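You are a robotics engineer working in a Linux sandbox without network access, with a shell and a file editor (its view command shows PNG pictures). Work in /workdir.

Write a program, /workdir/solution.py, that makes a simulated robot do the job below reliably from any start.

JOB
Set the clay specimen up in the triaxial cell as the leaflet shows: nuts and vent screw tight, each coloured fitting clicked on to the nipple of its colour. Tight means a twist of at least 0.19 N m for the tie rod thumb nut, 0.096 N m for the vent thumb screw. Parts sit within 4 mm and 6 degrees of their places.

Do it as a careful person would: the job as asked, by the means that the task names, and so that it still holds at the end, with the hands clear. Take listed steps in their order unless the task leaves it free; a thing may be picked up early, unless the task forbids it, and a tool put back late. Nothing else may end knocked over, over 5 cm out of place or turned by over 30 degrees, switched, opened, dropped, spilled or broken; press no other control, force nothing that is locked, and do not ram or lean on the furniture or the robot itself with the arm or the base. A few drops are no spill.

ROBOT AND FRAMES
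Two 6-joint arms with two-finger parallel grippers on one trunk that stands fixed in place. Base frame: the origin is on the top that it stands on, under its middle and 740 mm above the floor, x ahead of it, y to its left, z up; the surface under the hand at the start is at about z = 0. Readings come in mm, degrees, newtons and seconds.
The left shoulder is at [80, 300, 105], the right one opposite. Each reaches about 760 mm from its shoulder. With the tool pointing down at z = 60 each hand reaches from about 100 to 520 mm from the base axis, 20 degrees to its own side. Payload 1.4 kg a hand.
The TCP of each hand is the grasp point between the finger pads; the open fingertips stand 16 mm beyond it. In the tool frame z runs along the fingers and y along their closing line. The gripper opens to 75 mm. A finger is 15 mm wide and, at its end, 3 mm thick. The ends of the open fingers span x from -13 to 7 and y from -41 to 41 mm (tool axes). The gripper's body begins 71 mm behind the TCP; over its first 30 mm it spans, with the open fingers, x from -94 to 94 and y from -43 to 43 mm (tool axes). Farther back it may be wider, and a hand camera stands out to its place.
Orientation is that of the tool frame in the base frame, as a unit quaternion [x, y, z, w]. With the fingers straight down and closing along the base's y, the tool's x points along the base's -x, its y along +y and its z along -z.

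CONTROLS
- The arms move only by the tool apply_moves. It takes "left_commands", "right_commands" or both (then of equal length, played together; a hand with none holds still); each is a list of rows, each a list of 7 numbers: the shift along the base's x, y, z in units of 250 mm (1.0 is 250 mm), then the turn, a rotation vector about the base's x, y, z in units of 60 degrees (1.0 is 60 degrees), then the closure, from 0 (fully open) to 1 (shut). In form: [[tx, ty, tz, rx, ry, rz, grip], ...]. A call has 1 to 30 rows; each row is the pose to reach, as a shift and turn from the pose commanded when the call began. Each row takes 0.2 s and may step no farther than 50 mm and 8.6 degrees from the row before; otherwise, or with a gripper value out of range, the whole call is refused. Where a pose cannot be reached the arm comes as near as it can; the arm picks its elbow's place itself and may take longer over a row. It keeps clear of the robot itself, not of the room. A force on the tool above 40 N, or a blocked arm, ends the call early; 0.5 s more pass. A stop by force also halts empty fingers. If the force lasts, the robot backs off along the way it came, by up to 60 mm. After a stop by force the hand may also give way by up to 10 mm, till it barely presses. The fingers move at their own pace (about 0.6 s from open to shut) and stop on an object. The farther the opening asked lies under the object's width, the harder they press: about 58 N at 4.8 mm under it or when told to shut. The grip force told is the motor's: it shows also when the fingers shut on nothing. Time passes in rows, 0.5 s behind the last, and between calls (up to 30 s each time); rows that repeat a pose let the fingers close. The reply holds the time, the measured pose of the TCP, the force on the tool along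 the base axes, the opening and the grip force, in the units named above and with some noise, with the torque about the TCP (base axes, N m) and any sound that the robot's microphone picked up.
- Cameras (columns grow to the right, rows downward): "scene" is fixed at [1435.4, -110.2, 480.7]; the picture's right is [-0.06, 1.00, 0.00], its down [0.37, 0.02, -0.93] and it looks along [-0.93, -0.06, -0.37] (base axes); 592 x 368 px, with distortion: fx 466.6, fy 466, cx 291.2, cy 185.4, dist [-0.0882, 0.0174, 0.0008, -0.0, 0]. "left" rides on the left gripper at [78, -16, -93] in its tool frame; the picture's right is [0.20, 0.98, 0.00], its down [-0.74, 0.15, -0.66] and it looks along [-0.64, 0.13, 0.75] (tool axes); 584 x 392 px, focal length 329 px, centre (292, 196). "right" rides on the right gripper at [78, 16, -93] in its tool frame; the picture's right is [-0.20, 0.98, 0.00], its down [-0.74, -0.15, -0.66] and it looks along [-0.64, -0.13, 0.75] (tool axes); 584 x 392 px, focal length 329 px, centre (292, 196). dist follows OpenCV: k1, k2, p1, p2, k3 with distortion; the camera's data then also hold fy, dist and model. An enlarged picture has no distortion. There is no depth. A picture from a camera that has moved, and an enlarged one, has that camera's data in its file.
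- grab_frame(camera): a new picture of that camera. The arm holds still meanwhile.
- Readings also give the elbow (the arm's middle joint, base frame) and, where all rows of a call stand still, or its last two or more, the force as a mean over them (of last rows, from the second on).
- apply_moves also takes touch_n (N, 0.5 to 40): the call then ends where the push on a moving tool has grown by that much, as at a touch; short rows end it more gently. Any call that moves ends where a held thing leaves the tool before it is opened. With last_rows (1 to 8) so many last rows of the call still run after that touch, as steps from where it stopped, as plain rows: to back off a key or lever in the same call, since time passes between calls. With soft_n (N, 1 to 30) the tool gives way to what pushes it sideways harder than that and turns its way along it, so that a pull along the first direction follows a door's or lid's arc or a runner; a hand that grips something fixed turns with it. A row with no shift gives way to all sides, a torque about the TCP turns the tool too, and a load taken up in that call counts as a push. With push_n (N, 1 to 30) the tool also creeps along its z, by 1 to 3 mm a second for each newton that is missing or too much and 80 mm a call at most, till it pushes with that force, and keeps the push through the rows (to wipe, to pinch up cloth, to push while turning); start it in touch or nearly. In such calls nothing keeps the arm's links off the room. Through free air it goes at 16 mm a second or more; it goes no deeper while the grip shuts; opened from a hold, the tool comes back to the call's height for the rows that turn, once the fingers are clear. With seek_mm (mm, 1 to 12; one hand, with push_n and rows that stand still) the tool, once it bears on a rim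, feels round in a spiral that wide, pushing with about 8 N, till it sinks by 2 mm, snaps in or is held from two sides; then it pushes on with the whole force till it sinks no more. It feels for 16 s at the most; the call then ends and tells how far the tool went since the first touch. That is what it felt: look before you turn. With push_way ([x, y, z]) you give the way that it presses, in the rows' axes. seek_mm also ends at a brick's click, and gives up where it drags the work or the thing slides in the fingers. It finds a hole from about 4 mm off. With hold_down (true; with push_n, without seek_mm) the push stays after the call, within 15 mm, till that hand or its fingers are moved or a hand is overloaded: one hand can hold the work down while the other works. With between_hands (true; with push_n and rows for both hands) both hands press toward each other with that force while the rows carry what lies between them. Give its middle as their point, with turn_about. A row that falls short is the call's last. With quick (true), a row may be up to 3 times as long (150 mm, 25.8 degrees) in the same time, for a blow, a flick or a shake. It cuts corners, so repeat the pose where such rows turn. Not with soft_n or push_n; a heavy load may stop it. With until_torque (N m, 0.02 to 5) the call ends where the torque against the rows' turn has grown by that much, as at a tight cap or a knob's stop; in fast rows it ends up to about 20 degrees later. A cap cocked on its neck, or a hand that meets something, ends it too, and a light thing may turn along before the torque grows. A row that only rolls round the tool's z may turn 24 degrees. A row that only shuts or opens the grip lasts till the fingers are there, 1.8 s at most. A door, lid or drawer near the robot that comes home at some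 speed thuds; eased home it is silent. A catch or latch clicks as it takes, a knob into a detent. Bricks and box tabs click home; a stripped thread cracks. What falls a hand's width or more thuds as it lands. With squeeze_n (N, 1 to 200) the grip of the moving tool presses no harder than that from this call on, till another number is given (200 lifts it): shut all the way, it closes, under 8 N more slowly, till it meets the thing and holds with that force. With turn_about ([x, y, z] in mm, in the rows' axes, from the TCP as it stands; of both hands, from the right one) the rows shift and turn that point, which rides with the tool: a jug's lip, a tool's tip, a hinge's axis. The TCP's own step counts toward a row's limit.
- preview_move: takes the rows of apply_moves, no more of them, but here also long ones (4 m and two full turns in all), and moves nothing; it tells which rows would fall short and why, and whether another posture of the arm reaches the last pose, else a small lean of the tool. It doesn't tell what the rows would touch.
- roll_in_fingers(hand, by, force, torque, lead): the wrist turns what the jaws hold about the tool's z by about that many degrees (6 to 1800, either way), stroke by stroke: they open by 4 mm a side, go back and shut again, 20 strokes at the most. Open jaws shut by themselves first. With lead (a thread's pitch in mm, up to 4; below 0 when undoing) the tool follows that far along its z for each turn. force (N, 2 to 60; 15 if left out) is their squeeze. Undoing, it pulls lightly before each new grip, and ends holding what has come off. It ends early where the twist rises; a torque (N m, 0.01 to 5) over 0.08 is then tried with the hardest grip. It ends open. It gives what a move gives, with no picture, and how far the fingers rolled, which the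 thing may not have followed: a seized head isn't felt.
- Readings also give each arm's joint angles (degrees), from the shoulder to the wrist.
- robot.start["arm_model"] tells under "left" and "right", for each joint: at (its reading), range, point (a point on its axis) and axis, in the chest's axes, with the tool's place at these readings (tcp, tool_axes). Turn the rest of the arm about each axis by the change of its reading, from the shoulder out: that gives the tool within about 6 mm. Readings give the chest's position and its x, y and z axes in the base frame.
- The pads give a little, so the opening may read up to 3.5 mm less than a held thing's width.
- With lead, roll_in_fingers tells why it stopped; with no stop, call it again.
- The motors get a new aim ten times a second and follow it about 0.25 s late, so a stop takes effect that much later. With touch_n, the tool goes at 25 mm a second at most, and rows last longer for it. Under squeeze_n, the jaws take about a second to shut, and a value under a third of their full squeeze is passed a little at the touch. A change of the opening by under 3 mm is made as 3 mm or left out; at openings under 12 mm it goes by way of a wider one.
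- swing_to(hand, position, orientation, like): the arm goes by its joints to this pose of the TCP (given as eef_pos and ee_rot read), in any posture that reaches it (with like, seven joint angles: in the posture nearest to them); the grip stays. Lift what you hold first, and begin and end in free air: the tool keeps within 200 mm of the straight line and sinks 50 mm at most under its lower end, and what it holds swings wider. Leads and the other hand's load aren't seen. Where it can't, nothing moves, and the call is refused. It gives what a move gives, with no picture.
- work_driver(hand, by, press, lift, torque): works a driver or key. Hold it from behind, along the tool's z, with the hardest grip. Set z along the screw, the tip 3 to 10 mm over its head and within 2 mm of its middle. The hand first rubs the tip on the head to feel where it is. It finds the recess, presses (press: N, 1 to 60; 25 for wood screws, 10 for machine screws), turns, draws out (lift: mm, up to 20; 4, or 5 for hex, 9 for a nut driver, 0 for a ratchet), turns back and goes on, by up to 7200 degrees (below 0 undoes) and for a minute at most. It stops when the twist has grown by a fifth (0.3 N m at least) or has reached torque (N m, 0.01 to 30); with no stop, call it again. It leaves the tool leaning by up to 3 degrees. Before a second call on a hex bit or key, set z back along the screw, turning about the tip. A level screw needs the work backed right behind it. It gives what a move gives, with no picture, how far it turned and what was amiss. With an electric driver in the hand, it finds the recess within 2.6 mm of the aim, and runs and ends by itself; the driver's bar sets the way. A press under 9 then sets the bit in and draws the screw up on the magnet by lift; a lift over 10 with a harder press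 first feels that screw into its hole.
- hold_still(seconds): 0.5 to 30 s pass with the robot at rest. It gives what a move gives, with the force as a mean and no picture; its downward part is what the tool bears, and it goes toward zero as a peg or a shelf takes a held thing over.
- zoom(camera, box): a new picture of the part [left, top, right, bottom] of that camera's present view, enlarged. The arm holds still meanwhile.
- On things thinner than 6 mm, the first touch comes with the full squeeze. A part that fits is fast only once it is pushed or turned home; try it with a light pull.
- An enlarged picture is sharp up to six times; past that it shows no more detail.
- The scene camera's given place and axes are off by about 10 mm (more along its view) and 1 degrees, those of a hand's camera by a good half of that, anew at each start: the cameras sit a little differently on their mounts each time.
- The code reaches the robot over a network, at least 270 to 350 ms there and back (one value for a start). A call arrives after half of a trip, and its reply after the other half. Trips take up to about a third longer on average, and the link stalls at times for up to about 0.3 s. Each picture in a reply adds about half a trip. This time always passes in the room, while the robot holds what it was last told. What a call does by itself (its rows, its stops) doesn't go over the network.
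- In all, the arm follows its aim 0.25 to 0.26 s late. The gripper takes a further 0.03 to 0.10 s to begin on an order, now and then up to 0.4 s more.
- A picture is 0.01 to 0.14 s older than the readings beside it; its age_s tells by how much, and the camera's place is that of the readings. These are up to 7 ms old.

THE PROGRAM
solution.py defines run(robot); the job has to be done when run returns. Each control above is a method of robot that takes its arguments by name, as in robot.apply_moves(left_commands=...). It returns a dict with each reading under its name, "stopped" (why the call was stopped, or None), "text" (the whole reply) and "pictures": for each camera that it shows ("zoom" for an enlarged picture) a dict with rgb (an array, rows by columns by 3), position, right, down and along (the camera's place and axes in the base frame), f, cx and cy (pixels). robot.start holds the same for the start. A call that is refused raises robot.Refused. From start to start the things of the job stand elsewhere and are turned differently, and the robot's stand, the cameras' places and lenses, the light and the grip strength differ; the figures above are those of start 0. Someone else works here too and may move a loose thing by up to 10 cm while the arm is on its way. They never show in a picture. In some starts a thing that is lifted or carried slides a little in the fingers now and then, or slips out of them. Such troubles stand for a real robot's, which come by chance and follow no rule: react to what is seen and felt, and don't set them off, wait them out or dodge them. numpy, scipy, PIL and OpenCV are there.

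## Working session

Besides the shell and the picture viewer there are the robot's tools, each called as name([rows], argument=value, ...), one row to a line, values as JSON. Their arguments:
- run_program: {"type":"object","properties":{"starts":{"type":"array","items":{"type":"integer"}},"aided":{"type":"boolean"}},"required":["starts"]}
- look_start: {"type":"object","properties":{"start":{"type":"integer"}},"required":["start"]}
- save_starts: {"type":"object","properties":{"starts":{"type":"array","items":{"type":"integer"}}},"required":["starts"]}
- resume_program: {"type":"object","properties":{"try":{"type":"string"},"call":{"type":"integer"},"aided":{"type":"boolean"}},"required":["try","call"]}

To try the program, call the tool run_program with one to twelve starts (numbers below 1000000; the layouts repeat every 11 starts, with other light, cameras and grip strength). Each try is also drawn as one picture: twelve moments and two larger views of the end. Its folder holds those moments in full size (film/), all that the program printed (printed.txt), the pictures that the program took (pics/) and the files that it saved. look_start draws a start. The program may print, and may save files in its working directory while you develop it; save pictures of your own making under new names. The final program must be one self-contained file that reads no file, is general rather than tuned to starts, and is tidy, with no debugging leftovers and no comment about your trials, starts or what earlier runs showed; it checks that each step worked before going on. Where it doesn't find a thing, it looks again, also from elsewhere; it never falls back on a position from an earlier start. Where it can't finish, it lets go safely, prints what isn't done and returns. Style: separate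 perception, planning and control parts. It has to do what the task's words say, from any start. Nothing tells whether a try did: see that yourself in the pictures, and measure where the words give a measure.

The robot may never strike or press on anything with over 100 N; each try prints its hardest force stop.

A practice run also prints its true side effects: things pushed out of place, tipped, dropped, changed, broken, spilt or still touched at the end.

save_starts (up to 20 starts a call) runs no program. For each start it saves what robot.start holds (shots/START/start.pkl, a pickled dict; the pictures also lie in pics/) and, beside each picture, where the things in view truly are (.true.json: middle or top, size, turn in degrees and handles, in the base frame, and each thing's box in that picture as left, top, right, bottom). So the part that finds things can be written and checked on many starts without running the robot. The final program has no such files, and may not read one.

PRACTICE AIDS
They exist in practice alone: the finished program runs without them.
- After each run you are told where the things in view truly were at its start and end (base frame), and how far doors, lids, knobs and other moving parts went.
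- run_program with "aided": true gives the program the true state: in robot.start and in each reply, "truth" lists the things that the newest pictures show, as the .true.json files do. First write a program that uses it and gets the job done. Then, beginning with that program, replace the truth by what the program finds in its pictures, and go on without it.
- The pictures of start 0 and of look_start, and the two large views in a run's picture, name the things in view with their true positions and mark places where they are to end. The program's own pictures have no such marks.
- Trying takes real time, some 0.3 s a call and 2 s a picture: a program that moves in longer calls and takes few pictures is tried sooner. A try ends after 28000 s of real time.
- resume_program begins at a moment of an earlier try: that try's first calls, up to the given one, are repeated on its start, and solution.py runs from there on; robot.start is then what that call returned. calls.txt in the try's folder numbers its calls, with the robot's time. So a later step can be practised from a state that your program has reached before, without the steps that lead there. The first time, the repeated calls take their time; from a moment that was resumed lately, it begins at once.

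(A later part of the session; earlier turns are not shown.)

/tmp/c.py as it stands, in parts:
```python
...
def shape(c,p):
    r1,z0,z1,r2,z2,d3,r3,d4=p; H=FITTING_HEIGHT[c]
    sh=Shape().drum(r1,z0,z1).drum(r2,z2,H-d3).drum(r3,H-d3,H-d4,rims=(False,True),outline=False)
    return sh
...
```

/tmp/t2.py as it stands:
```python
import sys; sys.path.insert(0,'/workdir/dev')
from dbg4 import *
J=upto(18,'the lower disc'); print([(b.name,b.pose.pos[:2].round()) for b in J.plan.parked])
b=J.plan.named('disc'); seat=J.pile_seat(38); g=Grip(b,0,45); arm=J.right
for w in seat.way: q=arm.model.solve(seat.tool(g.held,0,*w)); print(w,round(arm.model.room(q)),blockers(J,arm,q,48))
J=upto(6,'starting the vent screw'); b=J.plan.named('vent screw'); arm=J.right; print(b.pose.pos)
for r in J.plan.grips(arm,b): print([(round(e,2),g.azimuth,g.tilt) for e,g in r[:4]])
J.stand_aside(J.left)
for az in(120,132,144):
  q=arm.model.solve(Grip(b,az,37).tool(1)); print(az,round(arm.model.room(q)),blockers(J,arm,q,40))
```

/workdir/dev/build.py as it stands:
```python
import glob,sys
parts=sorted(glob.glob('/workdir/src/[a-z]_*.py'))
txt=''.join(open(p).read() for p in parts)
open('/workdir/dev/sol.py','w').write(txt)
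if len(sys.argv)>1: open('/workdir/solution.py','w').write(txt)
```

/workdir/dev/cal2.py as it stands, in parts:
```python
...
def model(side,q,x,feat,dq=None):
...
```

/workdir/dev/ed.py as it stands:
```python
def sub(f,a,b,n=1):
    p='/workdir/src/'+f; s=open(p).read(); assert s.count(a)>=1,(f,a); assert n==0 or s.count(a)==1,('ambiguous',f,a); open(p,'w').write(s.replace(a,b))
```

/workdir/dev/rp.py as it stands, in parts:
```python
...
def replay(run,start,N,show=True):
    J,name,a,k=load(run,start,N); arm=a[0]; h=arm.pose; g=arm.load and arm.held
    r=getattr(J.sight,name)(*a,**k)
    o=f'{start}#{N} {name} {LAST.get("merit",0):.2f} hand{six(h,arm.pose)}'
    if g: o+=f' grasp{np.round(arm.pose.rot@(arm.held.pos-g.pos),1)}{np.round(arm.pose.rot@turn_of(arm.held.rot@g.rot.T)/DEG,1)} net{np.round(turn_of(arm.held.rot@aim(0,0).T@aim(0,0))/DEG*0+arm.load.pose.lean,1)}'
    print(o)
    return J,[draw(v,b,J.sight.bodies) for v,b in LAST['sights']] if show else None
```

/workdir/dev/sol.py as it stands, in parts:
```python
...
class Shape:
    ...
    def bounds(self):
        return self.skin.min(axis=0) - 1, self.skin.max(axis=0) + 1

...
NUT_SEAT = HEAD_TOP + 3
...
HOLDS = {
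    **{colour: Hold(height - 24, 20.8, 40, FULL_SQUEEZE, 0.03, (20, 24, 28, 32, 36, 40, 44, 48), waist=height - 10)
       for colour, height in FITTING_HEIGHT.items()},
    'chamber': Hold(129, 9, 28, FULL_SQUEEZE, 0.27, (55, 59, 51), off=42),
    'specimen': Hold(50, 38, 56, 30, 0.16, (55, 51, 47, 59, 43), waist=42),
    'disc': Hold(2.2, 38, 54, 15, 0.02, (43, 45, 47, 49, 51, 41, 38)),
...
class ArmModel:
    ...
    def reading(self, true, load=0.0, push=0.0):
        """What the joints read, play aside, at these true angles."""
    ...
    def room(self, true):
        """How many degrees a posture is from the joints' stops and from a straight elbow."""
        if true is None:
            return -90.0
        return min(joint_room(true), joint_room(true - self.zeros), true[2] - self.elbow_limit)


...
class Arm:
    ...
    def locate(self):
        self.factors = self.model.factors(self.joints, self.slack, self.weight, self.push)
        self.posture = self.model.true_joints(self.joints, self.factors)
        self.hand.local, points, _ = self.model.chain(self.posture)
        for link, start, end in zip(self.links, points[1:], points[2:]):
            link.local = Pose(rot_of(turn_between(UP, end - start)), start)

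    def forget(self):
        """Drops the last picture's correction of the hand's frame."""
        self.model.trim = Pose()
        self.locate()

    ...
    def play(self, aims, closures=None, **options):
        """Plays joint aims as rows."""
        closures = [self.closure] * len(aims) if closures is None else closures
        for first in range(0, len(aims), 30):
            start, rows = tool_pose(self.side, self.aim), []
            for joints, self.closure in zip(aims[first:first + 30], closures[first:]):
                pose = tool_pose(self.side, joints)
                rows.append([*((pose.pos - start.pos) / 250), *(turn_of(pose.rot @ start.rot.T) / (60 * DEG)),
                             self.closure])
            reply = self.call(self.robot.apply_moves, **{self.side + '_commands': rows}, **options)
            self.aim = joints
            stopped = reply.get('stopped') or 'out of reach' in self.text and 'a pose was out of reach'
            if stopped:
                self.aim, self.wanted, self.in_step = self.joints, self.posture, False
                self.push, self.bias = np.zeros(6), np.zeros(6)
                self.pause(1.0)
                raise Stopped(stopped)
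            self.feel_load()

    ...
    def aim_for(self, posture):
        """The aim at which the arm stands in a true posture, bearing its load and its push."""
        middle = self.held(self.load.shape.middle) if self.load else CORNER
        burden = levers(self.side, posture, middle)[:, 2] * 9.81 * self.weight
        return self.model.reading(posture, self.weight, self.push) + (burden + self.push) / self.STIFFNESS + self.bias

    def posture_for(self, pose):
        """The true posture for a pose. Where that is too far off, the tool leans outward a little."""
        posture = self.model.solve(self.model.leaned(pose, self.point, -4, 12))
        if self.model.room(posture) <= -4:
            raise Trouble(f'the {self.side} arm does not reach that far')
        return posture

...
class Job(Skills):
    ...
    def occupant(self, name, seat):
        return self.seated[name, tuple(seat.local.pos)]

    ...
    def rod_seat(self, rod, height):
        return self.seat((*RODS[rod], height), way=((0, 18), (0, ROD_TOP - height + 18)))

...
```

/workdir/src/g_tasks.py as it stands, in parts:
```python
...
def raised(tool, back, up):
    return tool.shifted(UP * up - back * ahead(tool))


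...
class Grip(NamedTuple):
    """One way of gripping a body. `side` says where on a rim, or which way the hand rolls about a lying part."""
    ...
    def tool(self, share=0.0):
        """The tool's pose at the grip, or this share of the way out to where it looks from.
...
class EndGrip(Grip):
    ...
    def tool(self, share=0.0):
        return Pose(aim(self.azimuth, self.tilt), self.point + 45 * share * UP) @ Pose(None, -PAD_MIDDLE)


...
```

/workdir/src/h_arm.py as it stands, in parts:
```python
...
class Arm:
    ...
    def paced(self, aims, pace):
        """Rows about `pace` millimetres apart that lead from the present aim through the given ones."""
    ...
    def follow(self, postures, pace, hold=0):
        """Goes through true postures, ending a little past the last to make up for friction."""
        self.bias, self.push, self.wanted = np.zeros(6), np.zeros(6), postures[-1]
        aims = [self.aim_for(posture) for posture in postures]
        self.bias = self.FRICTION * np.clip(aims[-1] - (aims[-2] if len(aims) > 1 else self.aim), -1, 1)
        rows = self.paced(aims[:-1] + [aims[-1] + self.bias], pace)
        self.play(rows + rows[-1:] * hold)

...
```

```bash
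cd /workdir/dev && python3 build.py && cat > t20.py <<'EOF'
from rp import *
np.set_printoptions(precision=1,suppress=True,linewidth=200)
for N in (154,170):
    J,_=replay(82,414,N,False)
    arm=J.right
    print('posture',arm.posture,'zeros',arm.model.zeros,'shift',arm.model.shift,'elbow',arm.model.elbow_limit)
    nuts=[J.occupant('nut', J.rod_seat(r, NUT_SEAT)) for r in (2,1,0)]
    b=nuts[1]
    arc=J.plan.arc(arm,b); print(arc)
    g=Grip(b,69,arc[0])
    p=raised(g.tool(),0,b.shape.bounds[1][2]-HOLDS['nut'].low+20)
    q=arm.posture_for(p); print('start',q,arm.model.room(q),'aim',arm.aim_for(q))
    arm.joints=arm.model.reading(q); arm.locate(); arm.forget()
    arc=J.plan.arc(arm,nuts[2]); print(arc)
    goal=arm.posture_for(Grip(nuts[2],arc[2],arc[0]).tool(0.8)); print('goal',goal)
    route=J.plan.route(arm,goal,16,5)
    for r in route: print(r,arm.aim_for(r),round(arm.model.room(r),1))
EOF
timeout 300 python3 t20.py; grep -n "def arc" -A32 ../src/g_tasks.py;  grep -n "def route" -A22 ../src/g_tasks.py
```

```text
414#154 look 0.87 hand[ 0.5 -1.3 -1. ][0.4 0.4 0.6]
posture [ 14.4  20.1  61.3  81.   56.7 -58.3] zeros [ 0.5  0.4 -0.8 -2.3  1.4  1. ] shift [-12.4   2.7  -1.4] elbow 51.28324923654507
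(30, np.float64(-12.0), np.float64(66.0))
start [ 20.2  24.5  51.5  83.9  68.7 -44.5] 0.19622308806415134 aim [ 18.7  28.5  44.8  89.   67.1 -46.4]
(42, np.float64(-30.0), np.float64(84.0))
goal [ 12.6  -1.7  87.1  79.6  50.9 -65.8]
[ 20.4  24.5  51.5  83.9  68.7 -44.5] [ 18.8  28.5  44.8  89.   67.  -46.4] 0.2
[ 20.2  19.2  55.9  84.9  65.5 -47.7] [ 18.7  22.7  50.3  89.4  63.9 -49.7] 0.8
[ 13.2  -0.5  82.   82.9  51.8 -64.6] [ 11.6   2.3  78.9  86.3  50.2 -66.8] 2.8
[ 12.6  -1.7  87.1  79.6  50.9 -65.8] [ 11.1   1.   84.1  82.9  49.3 -68. ] 6.1
414#170 look 0.89 hand[ 0.8 -0.9 -1. ][ 0.1  0.5 -0.1]
posture [ 16.8  19.4  60.3  79.8  63.1 -50.5] zeros [ 0.5  0.4 -0.8 -2.3  1.4  1. ] shift [-12.4   2.7  -1.4] elbow 51.28324923654507
(30, np.float64(-12.0), np.float64(66.0))
start [ 20.   24.3  51.9  83.8  68.1 -45.2] 0.6289777623222079 aim [ 18.5  27.4  45.6  88.9  66.2 -47.5]
(42, np.float64(24.0), np.float64(90.0))
goal [ 12.1   2.   83.4  85.   49.4 -74.2]
[ 20.1  24.3  51.9  83.8  68.1 -45.3] [ 18.7  27.4  45.6  88.8  66.2 -47.5] 0.6
[ 19.9  19.7  55.3  85.7  64.6 -49.6] [ 18.4  22.5  49.9  90.4  62.6 -51.9] -0.0
[ 12.6   3.   78.5  88.   50.3 -72.4] [ 11.1   5.   75.4  91.6  48.4 -75. ] -2.3
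[ 12.1   2.   83.4  85.   49.4 -74.2] [ 10.6   4.   80.5  88.5  47.6 -76.7] 0.7
463:    def arc(self, arm, body):
464-        """The tilt and the two azimuths between which there is room to turn a screw. A flat hand grips less well."""
465-        hold, best = HOLDS[body.name], (0.0, None)
466-        space, corner = self.space(arm, hold.width + 12, [body]), body.pose.pos + hold.low * UP
467-        for tilt in range(58, 25, -4):
468-            eases = [space.ease(tool_at(corner - drop * UP, azimuth, tilt) for drop in (7, -2, -30))
469-                     for azimuth in AZIMUTHS]
470-            for steps in range(5, int(STROKE / 6) + 1):
471-                least = np.min([np.roll(eases, -k) for k in range(steps + 1)], axis=0)
472-                merit = (steps * min(least.max(), 0.25) + 0.1 * least.max()) * min((71 - tilt) / 25, 1)
473-                first = AZIMUTHS[least.argmax()]
474-                best = max(best, (merit, (tilt, first, first + 6 * steps)), key=lambda choice: choice[0])
475-        return best[1]
476-
477-    def free_turn(self, arm, pose, axis):
478-        """Angles through which the hand can turn its load clockwise from a pose."""
479-        space, turns = self.space(arm, arm.opening, [arm.load]), [0.0]
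480-        while turns[-1] > -90 and space.ease(
481-                raised(pose.turned((turns[-1] - 6) * DEG * UP, axis), 0, up) for up in (0, 32)) > 0.1:
482-            turns.append(turns[-1] - 6)
483-        return turns
484-
485-    def viewpoints(self, arm, point, turns, distances, rolls=(0,)):
486-        """Postures, well clear of everything, from which the hand camera looks at a point."""
487-        space, mount = self.space(arm, FULL_OPENING), arm.camera.local
488-        for turn, distance, tilt, roll in grid(turns, distances, (0, 12, 24, 36, -14), rolls):
489-            rot = aim(bearing(point - arm_root(arm.side)) / DEG + turn, tilt) @ rot_z(roll * DEG)
490-            pose = Pose(rot, point - rot @ mount(distance * unit([0, -0.25, 1])))
491-            posture = arm.model.solve(pose)
492-            if arm.model.room(posture) > 12 and space.gap(posture, 45) > 40 and SIDE_SIGN[arm.side] * pose.pos[1] < 150:
493-                yield posture
494-
495-    def tour(self, arm, last):
203:    def route(self, arm, goal, margin, berth):
204-        """A way to a posture, or None. There the other arm must not be the nearest thing within `berth`."""
205-        space = self.surroundings(arm, [self.other(arm).palm, *self.other(arm).links])
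206-        if space.gap(goal, berth) < self.surroundings(arm).gap(goal, berth):
207-            return None
208-        return space.route(arm.posture, goal, margin) or space.route(arm.posture, goal, margin / 2)
209-
210-    def seat_space(self, arm, body, seat):
211-        without = [body] + (seat.parent.family(self.bodies) if seat.gate is not None else [])
212-        return self.space(arm, HOLDS[body.name].width + 10, without, [None, seat.parent])
213-
214-    @staticmethod
215-    def way_in(space, seat, held):
216-        """The ease and the azimuth of the best way to a seat. At its free end the load may lean a little."""
217-        def poses(azimuth):
218-            yield from (seat.tool(held, azimuth, *point) for point in seat.way[:-1])
219-            yield space.model.leaned(seat.tool(held, azimuth, *seat.way[-1]), held.pos, 2, 6)
220-
221-        return max((space.ease(poses(azimuth)), azimuth) for azimuth in seat.azimuths(held))
222-
223-    def access(self, arm, body, seat):
224-        """The ease with which the arm brings a part to its seat, wherever the part may be now."""
225-        standing, space = Body(body.name, body.shape, Pose()), self.seat_space(arm, body, seat)
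```

```bash
cd /workdir && grep -h -B1 '!!! a pose was out of reach' logs/0[6-8]*/log.txt | grep -v '^--' | paste - - | sed -E 's/ +call[0-9]+ t[0-9]+ //; s/ out of reach, approached as far as the arm can//; s/\(1 is at the shoulder\)//g; s/a pose was out of reach//' | cut -c1-260; ls logs | grep -c '^0[6-8]'; grep -h '!!!' logs/07[5-9]*/log.txt logs/08*/log.txt | sed -E 's/^ *!!! //' | sort | uniq -c | sort -rn | cut -c1-200 | head -40
```

```text
 right hand: row 1 (row 1: the arm would meet the other arm; short by 21.0 mm and 2.0 degrees) | right joints allow a turn about the tool's z of: [0.0, -120.0]	  !!!  set_washer>start_on>go>travel>follow>play 
 right hand: row 1 (row 1: the arm would meet the other arm; short by 28.0 mm and 3.0 degrees) | right joints allow a turn about the tool's z of: [0.0, -120.0]	  !!!  set_washer>start_on>go>travel>follow>play 
 right hand: row 1 (row 1: the arm would meet the other arm; short by 33.0 mm and 3.0 degrees) | right joints allow a turn about the tool's z of: [0.0, -120.0]	  !!!  set_washer>start_on>go>travel>follow>play 
 right hand: row 1 (row 1: the arm would meet the other arm; short by 31.0 mm and 3.0 degrees) | right joints allow a turn about the tool's z of: [0.0, -120.0]	  !!!  set_washer>start_on>go>travel>follow>play 
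 right hand: row 17 (row 17: the arm would meet the other arm; short by 10.0 mm and 4.0 degrees) | right joints allow a turn about the tool's z of: [0.0, -100.0]	  !!!  start_vent>start_on>bring>fetch>close_on>go>travel>follow>play 
 right hand: row 1 (row 1: the arm would meet the other arm; short by 7.0 mm and 3.0 degrees) | right joints allow a turn about the tool's z of: [0.0, -100.0]	  !!!  start_vent>start_on>bring>fetch>close_on>go>travel>follow>play 
 right hand: row 1 (row 1: the arm would meet the other arm; short by 7.0 mm and 3.0 degrees) | right joints allow a turn about the tool's z of: [0.0, -100.0]	  !!!  start_vent>start_on>bring>fetch>close_on>go>travel>follow>play 
 right hand: row 2 (row 2: the arm would meet the other arm; short by 13.0 mm and 5.0 degrees) | right joints allow a turn about the tool's z of: [0.0, -90.0]	  !!!  start_vent>start_on>bring>fetch>close_on>go>travel>follow>play 
right hand: row 19 (row 19: the arm can't take that pose from this posture; short by 32.0 mm and 4.0 degrees)	  !!!  pile>install>put_on_pile>bring>fetch>close_on>go>travel>follow>play 
right hand: row 8 (row 8: the arm can't take that pose from this posture; short by 29.0 mm and 5.0 degrees)	  !!!  find_parts>calibrate>travel>follow>play 
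right hand: row 9 (row 9: the arm can't take that pose from this posture; short by 21.0 mm and 3.0 degrees)	  !!!  pile>install>put_on_pile>bring>fetch>find_again>travel>follow>play 
right hand: row 9 (row 9: the arm can't take that pose from this posture; short by 29.0 mm and 4.0 degrees)	  !!!  pile>install>put_on_pile>bring>fetch>find_again>travel>follow>play 
right hand: row 11 (row 11: joint 4 at its end ; short by 4.0 mm and 2.0 degrees)	  !!!  tighten_nuts>tighten_all>tighten>straddle>go>travel>follow>play 
right hand: row 1 (row 1: the arm would meet the robot's body; short by 3.0 mm and 1.0 degrees)	  !!!  start_vent>install>put_screw>start_on>bring>fetch>make_handy>pick>pick>close_on>settle>steer>play>play 1.2,-1.8,4.0 0.8,-1.6,3.8 1.1,-1.7,3.8 1.0,-1.7,3.8
  PUT BACK	  !!!  start_vent>install>put_screw>start_on>bring>fetch>make_handy>stand>lower>line>follow>play>play 
left hand: row 2 (row 2: joint 4 at its end ; short by 12.0 mm and 0.0 degrees)	  !!!  find_parts>line>follow>play>play 
left hand: row 1 (row 1: joint 4 at its end ; short by 10.0 mm and 0.0 degrees)	  !!!  find_parts>line>follow>play>play 
left hand: row 1 (row 1: joint 4 at its end ; short by 9.0 mm and 0.0 degrees)	  !!!  find_parts>line>follow>play>play 
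left hand: row 1 (row 1: joint 4 at its end ; short by 10.0 mm and 0.0 degrees)	  !!!  find_parts>line>follow>play>play 
right hand: row 1 (row 1: the arm would meet the other arm; short by 5.0 mm and 1.0 degrees)	  !!!  pile_disc>pile>install>put_on_pile>stack>settle>steer>play>play 
right hand: row 6 (row 6: the arm would meet the other arm; short by 6.0 mm and 1.0 degrees)	  !!!  pile_disc>pile>install>put_on_pile>stack>settle>steer>play>play 
right hand: row 3 (row 3: joint 4 at its end ; short by 6.0 mm and 1.0 degrees)	  !!!  tighten_nuts>tighten_all>tighten>straddle>go>travel>follow>play>play 
right hand: row 5 (row 5: joint 4 at its end ; short by 8.0 mm and 3.0 degrees)	  !!!  tighten_nuts>tighten_all>tighten>straddle>go>travel>follow>play>play 
right hand: row 5 (row 5: joint 4 at its end ; short by 9.0 mm and 3.0 degrees)	  !!!  tighten_nuts>tighten_all>tighten>straddle>go>travel>follow>play>play 
right hand: row 6 (row 6: joint 4 at its end ; short by 7.0 mm and 3.0 degrees)	  !!!  tighten_nuts>tighten_all>tighten>straddle>go>travel>follow>play>play 
right hand: row 6 (row 6: joint 4 at its end ; short by 7.0 mm and 3.0 degrees)	  !!!  tighten_nuts>tighten_all>tighten>straddle>go>travel>follow>play>play 
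right hand: row 2 (row 2: joint 4 at its end ; short by 10.0 mm and 2.0 degrees)	  !!!  tighten_nuts>tighten_all>tighten>straddle>go>travel>follow>play>play 
132
     10 the chamber is not to be seen anywhere set_chamber>install>put_chamber>bring>fetch>find_again 
      9 the chamber is not to be seen anywhere park>fetch>find_again 
      6 the specimen slipped out of the fingers pile>install>put_on_pile>stack>go>travel>follow>play>feel_load 
      6 the disc could not be gripped pile_disc>pile>install>put_on_pile>bring>fetch 
      6 a pose was out of reach tighten_nuts>tighten_all>tighten>straddle>go>travel>follow>play>play 
      5 there is no free way for the right arm set_chamber>install>put_chamber>go>travel 
      5 the yellow could not be gripped connect>bring>fetch 
      5 the head is not to be seen anywhere set_head>install>put_head>start_on>bring>fetch>find_again 
      4 a pose was out of reach find_parts>line>follow>play>play 
      3 the ram slipped out of the fingers set_ram>install>put_ram>start_on>bring>fetch>pick>pick>line>follow>play>play>pause>feel_load 
      3 the disc rest is not seen where it should be park_pad>swing_rest>insist 
      3 the chamber slipped out of the fingers park>stand>go>travel>follow>play>play>pause>feel_load 
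      3 the chamber slipped out of the fingers park>stand>go>travel>follow>play>feel_load 
      3 the cell is not seen where it should be pile_disc>pile>install>put_on_pile>stack>insist 
      3 INJECTED washer set_washer>install>put_washer>descend>once 
      3 INJECTED red connect>descend>once 
      3 INJECTED nut start_nut>install>put_screw>descend>once 
      3 INJECTED head set_head>install>put_head>bear_down>check_seated>once 
      3 INJECTED chamber set_chamber>install>put_chamber>bear_down>check_seated>once 
      2 the specimen slipped out of the fingers pile>install>put_on_pile>stack>go>travel>follow>play>play>pause>feel_load 
      2 the head slipped out of the fingers set_head>install>put_head>start_on>go>travel>follow>play>play>pause>feel_load 
      2 the head slipped out of the fingers set_head>install>put_head>start_on>go>travel>follow>play>feel_load 
      2 the chamber could not be gripped park>fetch 
      2 the cell base is not seen where it should be find_parts>insist 
      2 a pose was out of reach pile_disc>pile>install>put_on_pile>stack>settle>steer>play>play 
      2 INJECTED vent screw start_vent>install>put_screw>descend>once 
      2 INJECTED ram set_ram>install>put_ram>bear_down>check_seated>once 
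      1 the yellow slipped out of the fingers connect>go>travel>follow>play>play>pause>feel_load 
      1 the yellow has slid far in the fingers connect>check_hold 
      1 the specimen slipped out of the fingers park_specimen>park>stand>go>travel>follow>play>feel_load 
      1 the red has slid far in the fingers connect>check_hold 
      1 the ram slipped out of the fingers park_pad>swing_rest>bring>fetch>pick>pick>pick>line>follow>play>play>pause>feel_load 
      1 the ram does not go down on its seat set_ram>install>put_ram>bear_down>check_seated>check_seated 
      1 the pad slipped out of the fingers park_pad>park>stand>go>travel>follow>play>play>pause>feel_load 
      1 the nut slipped out of the fingers start_nut>install>put_screw>start_on>go>travel>follow>play>play>pause>feel_load 
      1 the nut is not on its seat start_nut>install 
      1 the nut could not be gripped start_nut>install>put_screw>start_on>bring>fetch 
      1 the disc slipped out of the fingers pile_disc>pile>install>put_on_pile>stack>settle>steer>play>play>pause>feel_load 
      1 the chamber slipped out of the fingers set_chamber>install>put_chamber>go>travel>follow>play>play>pause>feel_load 
      1 the chamber slipped out of the fingers set_chamber>install>put_chamber>go>travel>follow>play>feel_load 
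```

```bash
cd /workdir/dev && python3 - <<'EOF'
from ed import sub
sub('h_arm.py','''        rows = self.paced(aims[:-1] + [aims[-1] + self.bias], pace)
''','''        rows = self.paced(np.clip(aims[:-1] + [aims[-1] + self.bias], JOINT_LOW, JOINT_HIGH), pace)
''')
EOF
cat ../src/d_fit.py | sed -n '/^class Search/,$p'
```

```text
class Search:
    """Looks far and wide for a body that rests at a given lean, with what rides on it.

    Colours say where it may be; the edges decide between the likeliest places.
    """

    def __init__(self, views, family, others, lean=0):
        self.views, self.family, self.others, self.body = views, family, others, family[0]
        self.rest, self.turns = resting(self.body.shape, lean), bool(self.body.shape.blocks) or 0 < lean < 180
        self.patches, self.chance = {}, np.random.default_rng(0)
        for member in family:
            for colour, points in member.shape.patches:
                self.patches.setdefault(colour, []).extend((self.rest @ self.body.pose.inverse() @ member.pose)(points))

    @staticmethod
    def spots(points, places, yaws):
        cos, sin, (x, y, z) = np.cos(yaws)[:, None], np.sin(yaws)[:, None], np.transpose(points)
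        return np.stack([cos * x - sin * y, sin * x + cos * y, 0 * cos + z], axis=-1) + places[:, None, :3]

    def colours(self, view, places):
        """How well (0 to 1) all the colours fit at each place (x, y, z, yaw)."""
        rates = np.ones(len(places))
        for colour, points in self.patches.items():
            points = self.spots(points, places, places[:, 3])
            likeness = view.likeness(colour, points)
            likely = likeness > 0.15
            behind = 1.5 * points[likely] - 0.5 * view.frame.pose.pos
            alike = [other for other in self.others if colour in dict(other.shape.patches)]
            likeness[likely] *= view.sees(points[likely], self.others) * (0.4 + 0.6 * view.sees(behind, alike))
            rates *= (0.03 + likeness.mean(axis=1)) ** (1 / len(self.patches))
        return rates

    def outline(self, view, places, slack):
        """How well a round body's edges fit at each place, give or take `slack` millimetres."""
        ways, shape, rates = view.frame.pose.pos - places[:, :3], self.body.shape, np.zeros(len(places))
        far, high = np.median(np.hypot(ways[:, 0], ways[:, 1])), np.median(ways[:, 2])
        facing = np.arctan2(ways[:, 1], ways[:, 0])
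        yaws = places[:, 3] if self.turns else facing
        sides = np.rint(wrap(facing - yaws) / (20 * DEG)) * 20 * DEG
        for side in np.unique(sides):
            eye, these = self.rest.inverse()(far * heading(side) + high * UP), sides == side
            points, tangents, _ = shape.edge_points(eye, norm(eye), shape.extent / 5)
            shown = ~shape.hides(eye, points, -0.25)
            pixels, ahead = (view.project(self.spots(self.rest(local[shown]), places[these], yaws[these]))
                             for local in (points, points + 0.1 * tangents))
            rates[these] = view.on_edges(pixels, ahead, slack * view.focal / norm(eye) / 2).mean(axis=1)
        return rates

    def rate(self, places, slack=0.0):
        """How well the body fits at each place, in the view where it fits best."""
        rates = np.array([np.concatenate([self.colours(view, places[first:first + 5000])
                                          for first in range(0, len(places), 5000)]) for view in self.views])
        if slack > 0 and self.body.name not in (*CARRIED, 'head'):
            for view, rate in zip(self.views, rates):
                likely = rate >= 0.4 * rate.max()
                rate[~likely] = 0
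                rate[likely] *= 0.05 + self.outline(view, places[likely], slack).clip(0)
        return rates.max(axis=0)

    def grounded(self, places):
        """The places with the height of the table, or of the highest flat top there."""
        places[:, 2] = 0
        for other in self.others:
            if other.name in FLAT_TOP and not self.body.shape.blocks:
                top = other.pose.pos[2] + FLAT_TOP[other.name]
                over = other.shape.distance(other.pose.inverse()(places[:, :3] * (1, 1, 0) + (top - 1) * UP)) < 0
                places[over, 2] = places[over, 2].clip(top)
        return places

    def candidates(self, low, high, count):
        size, lever = 15.0 if self.body.shape.turns else 5.0, 0.7 * self.body.shape.extent
        tries = int(np.clip(np.prod(np.subtract(high, low)) / size ** 2 * (12 if self.turns else 1.5), 3000, 50000))
        places = self.chance.uniform((*low, 0, 0), (*high, 0, 2 * np.pi * self.turns), (tries, 4))
        for share, kept in ((1, 20), (1, 12), (0.6, 6), (0.3, 3), (0.15, 1)):
            rates = self.rate(self.grounded(places), size * share + 1)
            places, best = places[np.argsort(-rates)[:3000]], []
            while len(places) and len(best) < kept * count:
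                best.append(places[0])
                away = np.c_[places[:, :2] - places[0, :2], wrap(places[:, 3] - places[0, 3]) * lever]
                places = places[np.linalg.norm(away, axis=1) > 8 + 1.5 * size]
            noise = self.chance.normal(size=(60 * len(best), 4)) * (size, size, 0, size / lever * self.turns)
            places = np.vstack([best, np.resize(best, noise.shape) + share * noise])
        return np.array(best)

    def clashes(self):
        """Whether the body reaches well into another."""
        shape, pose = self.body.shape, self.body.pose
        return any(other.shape.gap((other.pose.inverse() @ pose)(shape.skin), 0) < -7 for other in self.others
                   if shape.opaque or other.shape.blocks)

    def merit(self, fit):
        place, (share, count) = self.body.pose @ self.rest.inverse(), fit.support()
        enough = 0.35 * self.body.shape.extent * min(view.scale(self.body.middle) for view in self.views)
        return share * min(1, count / enough) * np.sqrt(self.rate(np.array([[*place.pos, place.yaw]]))[0])

    def verify(self, place, rise, hinted=False):
        body, turns = self.body, self.turns
        reach = 2 if hinted else max(10, body.shape.extent / 12)
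        body.place(upright(place[:3], place[3]) @ self.rest)
        fit = Fit([(view, self.family) for view in self.views],
                  {body: level_spread(body, (50, 50, rise), 5 * turns)}, self.others)
        fit.scan(body, level_spread(body, (reach, reach, 0), 3 * turns), 800)
        fit.refine((8, 6, 4, 3, 2) if rise > 2 else (5, 3, 2))
        return self.merit(fit) if hinted or not self.clashes() else 0.0, body.local

    def propped(self, level, end, pitch):
        """Fits a lying body as if it were raised by an angle about one of its ends, as on the edge of another thing."""
        body, doubt = self.body, spread((4, 8, 8), (6, 5, 0))
        crosswise = unit(np.cross(level.axis, UP)) * (-1 if end else 1)
        body.place(level.turned(pitch * DEG * crosswise, level(end * body.shape.bounds[1][2] * UP)))
        fit = Fit([(view, [body]) for view in self.views], {body: 4 * doubt}, self.others)
        fit.scan(body, doubt, 1000).refine((6, 4, 3, 2))
        skin = body.pose(body.shape.skin)
        leans = any(other.shape.gap(other.pose.inverse()(skin), 9) < 7 for other in self.others)
        return self.merit(fit) - 0.05 if leans and skin[:, 2].min() > -3 and not self.clashes() else 0.0, body.local

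    def run(self, low, high, rise=0.0, hints=()):
        """Puts the body in the best place between two corners or in a hinted pose, and gives its merit (0 to 1).

        `rise` is how far from the table the cameras' errors may make it seem.
        """
        found = [(0.0, self.body.local)] + [self.verify((*hint.pos, hint.yaw), 0.5, True) for hint in hints]
        for count in (6, 12, 16):
            places = self.candidates(low, high, count)
            rates = self.rate(places, 3)
            found += [self.verify(place, rise) for place in places[rates >= 0.5 * rates.max()]]
            merit, self.body.local = max(found, key=lambda pair: pair[0])
            if merit > SURE:
                break
        if self.body.tipped and self.body.shape.extent > 35 and LIKELY < merit <= SURE:
            level = self.body.pose
            found += [self.propped(level, end, pitch) for end, pitch in grid((0, 1), (8, 18))]
            merit, self.body.local = max(found, key=lambda pair: pair[0])
        if self.body.name == 'head':
            turn_to_holes(self.body, range(360), self.views, self.others)
        return merit


def turn_to_holes(head, turns, views, screens):
    """Turns the head by the angle that puts its holes on the darkest spots of its face, and gives that angle."""
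    poses = [head.pose.turned(turn * DEG * UP, head.pose.pos) for turn in turns]
    holes = np.array([pose(np.c_[[*RODS, VENT_HOLE], np.full(4, HEAD_THICK + 0.1)]) for pose in poses]).reshape(-1, 3)
    darkness = 0.0
    for view in views:
        inner, outer = (np.log(view.sample(view.project(holes[:, None] + ring(radius, 0))).sum(axis=2) + 24)
                        for radius in (1.2, 8))
        seen = view.shows(holes, 3) & view.sees(holes, [head, *screens])
        darkness += np.where(seen, (np.percentile(outer, 30, axis=1) - inner.mean(axis=1)).clip(0, 0.7), 0.06)
    best = darkness.reshape(-1, 4).sum(axis=1).argmax()
    head.place(poses[best])
    return turns[best]
```

```bash
cd /workdir && sed -n '/def look/,$p' src/d_sight.py; cat src/b_parts.py | sed -n '/^LEANS/,$p'; cat dev/t2.py
```

```text
    def look(self, arm, point, half, target=None, doubt=STANDING, eye=None):
        """Corrects the hand's frame, its load and the things near a point; tells whether they fitted.

        `doubt` is that of the target's place. `eye` is the other arm, if its camera sees the point too.
        """
        arm.forget()
        things, hand = self.near(point, 1.3 * half), [arm.palm]
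        close, scene = self.hand_view(arm, point, half), self.scene_view(point, max(1.5 * half, 105), hand)
        sights = [(close, things), (scene, things + arm.fingers)]
        free = {arm.hand: arm.model.doubt(arm.joints, arm.factors) + spread(2.5, 0.3), scene.frame: ENLARGING}
        if eye:
            sights.append((self.hand_view(eye, point, max(1.3 * half, 105), hand), things + arm.fingers))
            free[eye.hand] = spread(0.5, 0.06)
        for root in {body.chain()[-1] for body in things} - {arm.hand}:
            free[root] = level_spread(root, (0.8, 0.8, 0), 0.4)
        scans = {arm.hand: free[arm.hand]}
        if arm.load:
            free[arm.grasp] = spread((1.2, 0.25, 1.2), (0.9, 2.9, 0.9))
            if not arm.load.shape.opaque:
                scans[arm.grasp] = free[arm.grasp]
            elif close.shows(arm.load.middle):
                self.track(arm, close, [(0, 1.5)], things)
        if target:
            free[target] = scans[target] = doubt
        if any(body.name == 'rods' for body in self.near(point, 0)):
            scans[scene.frame] = spread((2.5, 0.5, 0), 0)  # the work may have nudged the cell
        main, height = close if close.shows(point) else scene, arm.pose.pos[2]

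        def judge(fit):
            if abs(arm.pose.pos[2] - height) > 8:
                return 0.0
            if target:
                share, count = fit.support(target, main)
                return share * min(1, count / 20)
            return min(fit.support(view=main)[0], fit.support(arm.load)[0] + 0.1 if arm.load else 1)

        merit = self.best_fit(sights, free, scans, self.bodies, judge)
        for mover in filter(None, (arm, eye)):
            mover.believe()
        if merit > 0.5 and target and target.name == 'head':
            return turn_to_holes(target, (0, 120, 240), (close, scene), things) == 0
        return merit > 0.5

    def place_hand(self, arm):
        """Corrects the hand's frame by all that its camera shows, and gives that view."""
        arm.forget()
        view, things = self.hand_view(arm), self.landmarks()
        doubt = arm.model.doubt(arm.joints, arm.factors) + spread(2.5, 0.3)
        self.best_fit([(view, things)], {arm.hand: doubt}, {arm.hand: doubt}, things, lambda fit: fit.support()[0])
        arm.believe()
        return view

    def follow_pushed(self, views):
        """Moves the larger things on the table to where they clearly fit better, as a falling part may push them."""
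        for body in self.landmarks():
            if body.name in ('rest', 'tray', 'base', 'specimen') and body.parent is None and not body.tipped:
                start, sights = body.local, [(view, body.family(self.landmarks())) for view in views]
                held = Fit(sights, {body: level_spread(body, (1, 1, 0), 0.4)}, self.known())
                found = [(held.refine((3, 2)).support()[0] + 0.08, start)]
                for shift in (7, 16):
                    body.local, doubt = start, level_spread(body, (shift, shift, 0), 0.4 * shift)
                    fit = Fit(sights, {body: 4 * doubt}, self.known()).scan(body, doubt, 1000).refine()
                    share, count = fit.support()
                    found.append((share * (count > 40), body.local))
                body.local = max(found, key=lambda pair: pair[0])[1]

    def search(self, arm, body, area, arms):
        """Looks for a lost body between two corners. Puts it where it is likely to be and gives that place's merit."""
        views = [self.with_table(self.place_hand(arm)), self.panorama(arms)]
        views = [view for view in views if view.table is not None]
        self.follow_pushed(views)
        family, others, parent, before = body.family(self.bodies), self.known(), body.parent, body.pose
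        hints = [pose for pose in (before, body.home.pose) if pose.lean < 5 * DEG and pose.pos[2] > 3]
        body.attach(None)
        found = [(Search(views, family, others).run(*area, hints=hints), body.pose)]
        for lean in LEANS.get(body.name, ()):
            found.append((Search(views, family, others, lean).run(*area) - 0.03, body.pose))
        merit, pose = max(found, key=lambda pair: pair[0])
        body.lost = merit <= FOUND
        body.place(pose if merit > LIKELY else before)
        if body.footprint[2] > 3:
            gaps = {other: other.shape.gap(other.pose.inverse()([body.footprint]), 12)
                    for other in others if other.name in FLAT_TOP}
            body.attach(min(gaps, key=gaps.get) if min(gaps.values()) < 12 else parent)
        return merit
LEANS = {'specimen': (90,), 'chamber': (90,), 'pad': (90, 180), 'nut': (90, 180), 'ram': (86.2,),
         'vent screw': (79.4, 180), **{colour: (90, 180) for colour in NIPPLES}}
ENDS_ALIKE = ('specimen', 'chamber')


def resting(shape, lean):
    """A part's pose at such an angle, in an upright frame under its middle."""
    if not lean:
        return Pose()
    rot = rot_y(lean * DEG)
    lowest = min(z * rot[2, 2] - radius * rot[0, 2] for _, _, radius, *ends, _ in shape.drums for z in ends)
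    return Pose(rot, (-rot[0, 2] * shape.middle[2], 0, -lowest))


class Hold(NamedTuple):
    """How a kind of part is gripped."""
    low: float        # height of the pads' lower corners over the part's foot
    width: float      # what lies between the pads
    opening: float
    squeeze: float    # newtons
    weight: float     # kilograms
    tilts: tuple      # of the tool from straight down, in degrees, the best first
    lift: float = 23.0
    off: float = 0.0  # from the part's axis to the grip, along the closing line
    at: tuple = (0.0, 0.0, 0.0)  # where that axis is
    depth: float = 0.0           # by which the part is in or on its holder at first
    waist: float = 0.0           # where along its axis it is gripped when it has tipped over


FULL_SQUEEZE = 200.0
HOLDS = {
    **{colour: Hold(height - 24, 20.8, 40, FULL_SQUEEZE, 0.03, (20, 24, 28, 32, 36, 40, 44, 48), waist=height - 10)
       for colour, height in FITTING_HEIGHT.items()},
    'chamber': Hold(129, 9, 28, FULL_SQUEEZE, 0.27, (55, 59, 51), off=42),
    'specimen': Hold(50, 38, 56, 30, 0.16, (55, 51, 47, 59, 43), waist=42),
    'disc': Hold(2.2, 38, 54, 15, 0.02, (43, 45, 47, 49, 51, 41, 38)),
    'pad': Hold(6, 38, 54, 15, 0.03, (43, 46, 48, 50, 52, 40, 37), waist=12),
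    'rest': Hold(9.5, 26, 44, 25, 0.0, (44, 47, 49, 51, 52, 40), 0, at=(70.0, 0.0, 0.0)),
    'head': Hold(16, 30, 50, FULL_SQUEEZE, 0.5, (48, 50, 45, 52, 42, 54)),
    'washer': Hold(-3, 21.6, 36, 20, 0.0, (38, 34, 42), 27, depth=6),
    'nut': Hold(6.5, 26.3, 42, FULL_SQUEEZE, 0.02, (42, 45, 38, 34, 48, 30), waist=13.5),
    'vent screw': Hold(35.5, 20.5, 40, 20, 0.02, (45, 41, 49, 37, 33), 28, depth=7.2, waist=42),
    'ram': Hold(78.5, 22, 40, 25, 0.1, (45, 49, 41, 53, 37), 50, depth=30, waist=85),
}


class Thread(NamedTuple):
    """How a nut or screw goes on. Heights are those of its foot over its seat."""
    mouth: float    # where it meets its counterpart
    start: float    # where the thread takes
    pitch: float
    tight: float    # newton metres that the job asks for
    squeeze: float  # newtons with which the fingers give that twist without slipping


THREADS = {'nut': Thread(ROD_TOP - NUT_SEAT, 7.0, 1.25, 0.19, FULL_SQUEEZE),
           'vent screw': Thread(8.0, 5.8, 1.0, 0.096, 40)}
TWIST_TO_SPARE = 0.08
from rp import *
ims=[]
for x in sys.argv[1:]:
    run,st,N=map(int,x.split(':'))
    J,name,a,k=load(run,st,N); S=J.sight; V=[]
    i0=Search.__init__
    def init(s,views,*r): V[:]=views; i0(s,views,*r)
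    Search.__init__=init
    r0=Search.run
    def run_(s,*a,**k):
        m=r0(s,*a,**k); b=s.body; print('   ',round(m,2),np.round(b.middle),round(b.pose.lean/DEG),round(bearing(b.pose.axis)/DEG)); return m
    Search.run=run_
    m=S.search(*a); b=a[1]; print(x,round(m,2),b.middle.round(),a[2].round().tolist())
    Search.__init__=i0; Search.run=r0
    for v in V:
        im=draw(v,[b],S.bodies); c=v.project(b.middle).astype(int); h=int(v.scale(b.middle)*(b.shape.extent+45))
        im=cv2.getRectSubPix(im,(int(2.8*h),2*h),tuple(map(float,c))); ims.append(cv2.resize(im,(420,300),interpolation=cv2.INTER_AREA))
sheet('a',ims,4)
```

```bash
cd /workdir && grep -nE '## set_head|search#|!!!' logs/082_start416/log.txt | cut -c1-200 | head -24; cd dev; python3 build.py; timeout 400 python3 t2.py 82:416:61 82:416:62; sed -n '/^def level_spread/,/^$/p' ../src/d_fit.py; grep -n "def tipped" -B1 -A14 ../src/a_geometry.py; grep -n "'head'" ../src/b_parts.py | head; grep -n "def head_shape" -A10 ../src/b_parts.py
```

```text
226:## set_head() try0 t1028 c643 real1022
235:  !!! the head slipped out of the fingers set_head>install>put_head>start_on>go>travel>follow>play>play>pause>feel_load 
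236:## set_head() try1 t1066 c661 real1052
238:  search#61 c678 0.3 [0.93] 7s head[-24.2  -1.8   0. ]121
240:  search#62 c694 0.29 [0.91] 6s head[0. 0. 0.]0
242:  search#63 c710 0.25 [0.91] 6s head[0. 0. 0.]0
244:  search#64 c726 0.29 [0.94] 8s head[0. 0. 0.]0
246:  search#65 c742 0.29 [0.92] 8s head[0. 0. 0.]0
248:  search#66 c758 0.0 [0.91] 7s head[0. 0. 0.]0
249:  search#67 c773 0.0 [0.92] 7s head[0. 0. 0.]0
251:  search#68 c789 0.28 [0.93] 6s head[0. 0. 0.]0
253:  search#69 c805 0.0 [0.9] 5s head[0. 0. 0.]0
255:  search#70 c821 0.0 [0.83] 6s head[0. 0. 0.]0
257:  search#71 c837 0.16 [0.0] 7s head[0. 0. 0.]0
259:  search#72 c853 0.0 [1.0] 6s head[0. 0. 0.]0
260:  !!! the head is not to be seen anywhere set_head>install>put_head>start_on>bring>fetch>find_again 
261:## set_head() try2 t1283 c853 real1320
263:  search#73 c869 0.28 [0.95] 7s head[0. 0. 0.]0
265:  search#74 c885 0.29 [0.92] 7s head[0. 0. 0.]0
267:  search#75 c901 0.28 [0.95] 7s head[0. 0. 0.]0
269:  search#76 c917 0.27 [0.92] 8s head[0. 0. 0.]0
271:  search#77 c933 0.0 [0.91] 8s head[0. 0. 0.]0
272:  search#78 c948 0.0 [0.92] 7s head[0. 0. 0.]0
274:  search#79 c964 0.27 [0.94] 8s head[0. 0. 0.]0
    0.3 [ 486. -236.   17.] 0 61
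82:416:61 0.3 [ 486. -236.   17.] [[380.0, -364.0], [640.0, -104.0]]
    0.29 [ 486. -235.   17.] 0 -113
82:416:62 0.29 [ 486. -236.   17.] [[436.0, -286.0], [536.0, -186.0]]
def level_spread(body, shift, turn):
    """The covariance, in a body's own axes, of its place on a level top and of its turn about the vertical."""
    if not body.tipped:
        return spread(shift, (0, 0, turn * body.shape.turns))
    back = np.kron(np.eye(2), body.pose.rot.T)
    return back @ (spread(shift, (0, 0, 3 * turn * (body.pose.lean < 150 * DEG))) + spread(0.1, 0.3)) @ back.T

325-    @property
326:    def tipped(self):
327-        return self.pose.lean > 60 * DEG
328-
329-    @property
330-    def footprint(self):
331-        """The point under its middle at the height of what it rests on."""
332-        return np.r_[self.middle[:2], self.pose(self.shape.skin)[:, 2].min()] if self.tipped else self.pose.pos
333-
334-    def family(self, bodies):
335-        """This body and those of the given ones that ride on it."""
336-        return [self] + [body for body in bodies if self in body.chain()[1:]]
337-
338-
339-class Trouble(Exception):
340-    """A step did not work out."""
17:FLAT_TOP = {'base': PLATE_TOP, 'tray': 8.0, 'rest': 8.0, 'head': HEAD_THICK}
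106:    'head': head_shape(),
164:    'head': Hold(16, 30, 50, FULL_SQUEEZE, 0.5, (48, 50, 45, 52, 42, 54)),
56:def head_shape():
57-    shape = Shape(turns=True).drum(69.8, 0.2, HEAD_THICK - 0.2).drum(14.9, HEAD_THICK, BOSS_TOP - 0.3)
58-    shape.rim(6.1, BOSS_TOP).rim(3.1, HEAD_THICK, VENT_HOLE)
59-    for at in RODS:
60-        shape.rim(4.45, HEAD_THICK, at)
61-    shape.paint('blue', ring(62, HEAD_THICK, count=12)).paint('blue', ring(44, HEAD_THICK))
62-    return shape.paint('brass', column(24, 28))
63-
64-
65-def fitting_shape(colour):
66-    top = FITTING_HEIGHT[colour] - 1.4
```

View /workdir/v/a.png

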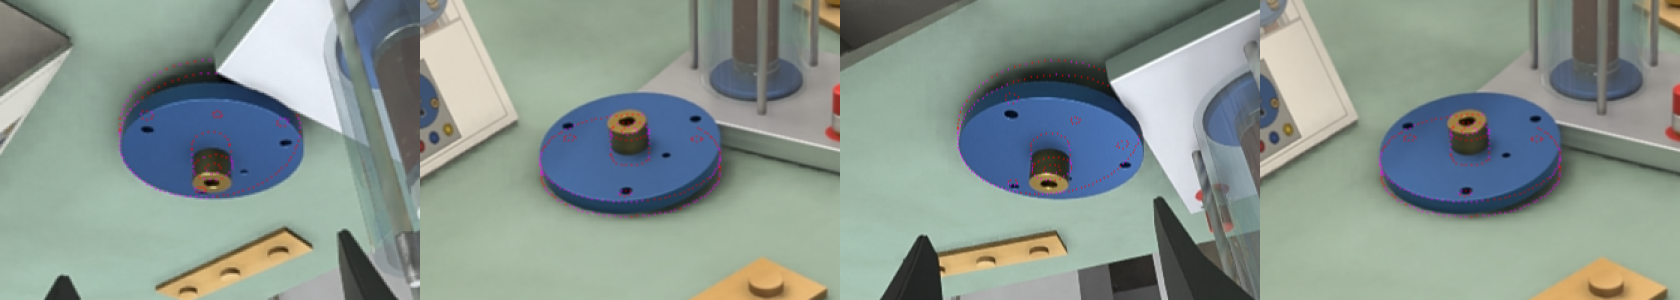

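```bash
cd /workdir && sed -n 1,202p src/g_tasks.py
```

```text
# =====================================================================================
# Planning: grips, places and viewpoints (azimuths and tilts in degrees)
# =====================================================================================
CORNER = np.array([6.2, 0.0, 15.4])  # of the pads, in the tool's frame: the lowest point of a tilted hand
PAD_MIDDLE = np.array([0.0, 0.0, 10.0])
AZIMUTHS = np.arange(-180, 180, 6.0)
STROKE = 114.0  # the widest turn of a screw in one grip
GATE = 210.0    # the hand's way in between two rods, in the base's frame


def tool_at(point, azimuth, tilt):
    """The tool's pose with the pads' corner at a point."""
    return Pose(aim(azimuth, tilt), point) @ Pose(None, -CORNER)


def ahead(tool):
    """The level direction in which the fingers point."""
    return unit(np.cross(tool.rot[:, 1], UP))


def raised(tool, back, up):
    return tool.shifted(UP * up - back * ahead(tool))


def best_spots(spots, merit, count):
    """The spots of the most merit that lie well apart."""
    for _ in range(count):
        spot = spots[merit.argmax()]
        merit = np.where(np.linalg.norm(spots - spot, axis=1) < 50, -np.inf, merit)
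        yield spot


class Grip(NamedTuple):
    """One way of gripping a body. `side` says where on a rim, or which way the hand rolls about a lying part."""
    body: Body
    azimuth: float
    tilt: float
    side: int = 0

    @property
    def askew(self):
        """The angle by which a lying part is turned as the fingers shut on it."""
        lies = self.body.tipped and self.body.pose.lean < 150 * DEG
        return wrap(self.azimuth - bearing(self.body.pose.axis) / DEG, 180) * lies

    @property
    def width(self):
        return HOLDS[self.body.name].width

    @property
    def opening(self):
        hold = HOLDS[self.body.name]
        return min(self.width + hold.opening - hold.width + 0.55 * abs(self.askew), FULL_OPENING)

    @property
    def point(self):
        hold = HOLDS[self.body.name]
        if self.body.tipped:
            waist = self.body.pose(hold.waist * UP)
            return waist + max(self.body.footprint[2] + 10 - waist[2], 0) * UP
        low = hold.low if self.body.at_home else max(hold.low, 0.2)  # only on its holder is there room under a part
        return self.body.pose(hold.at) + low * UP + self.side * hold.off * heading((self.azimuth + 90) * DEG)

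    @property
    def squared(self):
        """The body's pose between the shut fingers."""
        return self.body.pose.turned(self.askew * DEG * UP, self.point)

    @property
    def held(self):
        return self.tool().inverse() @ self.squared

    def tool(self, share=0.0):
        """The tool's pose at the grip, or this share of the way out to where it looks from.

        A glass rim is looked at from higher up, as it is taken for a line of the room when it is seen edge on.
        """
        shape = self.body.shape
        if self.body.tipped:
            roll = self.side * (self.point[2] - self.body.footprint[2] - 6.5) / (self.opening / 2 + 3)
            rot = rot_of(roll * heading(self.azimuth * DEG)) @ aim(self.azimuth, self.tilt)
            return Pose(rot, self.point + 45 * share * UP) @ Pose(None, -PAD_MIDDLE)
        clear = max(32 if shape.opaque else 58, shape.bounds[1][2] - HOLDS[self.body.name].low + 16)
        return raised(tool_at(self.point, self.azimuth, self.tilt), 15 * share, clear * share)


class EndGrip(Grip):
    """A grip on the two ends of a short part that lies along something. `side` moves it off the part's axis."""
    askew = 0.0

    @property
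    def width(self):
        return self.body.shape.bounds[1][2]

    @property
    def point(self):
        middle = self.body.middle + 5 * self.side * heading(self.azimuth * DEG)
        return middle + max(self.body.footprint[2] + 10 - middle[2], 0) * UP

    def tool(self, share=0.0):
        return Pose(aim(self.azimuth, self.tilt), self.point + 45 * share * UP) @ Pose(None, -PAD_MIDDLE)


class RimGrip(Grip):
    """A grip on the rim of a tube that lies on its side, with the angles in the tube's own frame."""
    askew = 0.0

    @property
    def standing(self):
        return Grip(Body(self.body.name, self.body.shape, Pose()), self.azimuth, self.tilt, self.side)

    @property
    def point(self):
        return self.body.pose(self.standing.point)

    def tool(self, share=0.0):
        return self.body.pose @ self.standing.tool() @ Pose(None, -42 * share * UP)


class Seat(Frame):
    """Where a part's foot is to go.

    `way` lists points (back, up) of its way in. A `keyed` part has to be turned as the seat is.
    `gate` is the direction from the seat's x axis in which the hand has to come in between the rods.
    """

    def __init__(self, local, parent=None, way=((0, 0), (0, 30)), keyed=False, gate=None):
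        super().__init__(local, parent)
        self.way, self.keyed, self.gate = way, keyed, gate

    def azimuths(self, held):
        if self.keyed:
            return [(self.pose.yaw + bearing(held.inverse().rot[:, 1])) / DEG - 90]
        return AZIMUTHS if self.gate is None else [self.pose.yaw / DEG + self.gate]

    def tool(self, held, azimuth, back=0.0, up=0.0):
        """The tool's pose that has the part upright on its way to the seat."""
        choices, hand = self.azimuths(held), held.inverse()
        azimuth = choices[0] if len(choices) == 1 else azimuth
        return raised(upright(self.pose.pos, (azimuth + 90) * DEG - bearing(hand.rot[:, 1])) @ hand, back, up)

    def landing(self, pose):
        """Where a part comes to rest that is let go in this pose."""
        return upright((*pose.pos[:2], self.pose.pos[2]), pose.yaw)


class Bed(Seat):
    """Where a part is to be laid on its side, rolled so that the hand is above it."""

    def __init__(self, local):
        super().__init__(local, keyed=True)

    def tool(self, held, azimuth, back=0.0, up=0.0):
        hand = held.inverse()
        return (self.pose @ Pose(rot_z(bearing(-self.pose.rot[2]) - bearing(hand.axis))) @ hand).shifted(up * UP)

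    def landing(self, pose):
        return self.pose


class BadHold(Trouble):
    """The load has to be put down and gripped anew."""


class Planner:
    """Chooses how the arms go about a step. It moves nothing."""

    def __init__(self, bodies, arms):
        self.bodies, self.arms = bodies, arms
        self.table, self.parked = None, []

    def named(self, name):
        return next(body for body in self.bodies if body.name == name)

    def other(self, arm):
        return next(other for other in self.arms if other is not arm)

    def mark_table(self):
        """The table reaches at least as far as the arms and the things that stand on it."""
        points = np.vstack([*(body.pose(body.shape.skin) for body in self.bodies if not body.strayed),
                            *(arm_root(arm.side) * (1, 1, 0) for arm in self.arms)])
        self.table = ConvexHull(points[points[:, 2] < 10, :2]).equations

    def inland(self, points):
        return -(points[..., :2] @ self.table[:, :2].T + self.table[:, 2]).max(axis=-1)

    def clearance(self, points, without):
        return np.min([body.shape.distance(body.pose.inverse()(points)) for body in self.bodies if body not in without],
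                      axis=0)

    def space(self, arm, opening, without=(), by_hand=()):
        """The room for the hand alone, as if the other arm had swung away."""
        things = [body for body in self.bodies if body not in without]
        return Space(arm.model, [*things, SHOULDERS[self.other(arm).side]], opening, by_hand=by_hand)

    def surroundings(self, arm, more=(), by_load=()):
        """The room for the arm as it is, with its load."""
        things = [body for body in self.bodies if arm.load not in body.chain()]
        return Space(arm.model, [*things, *more], arm.opening, arm.load and (arm.load.shape, arm.held), (), by_load)
```

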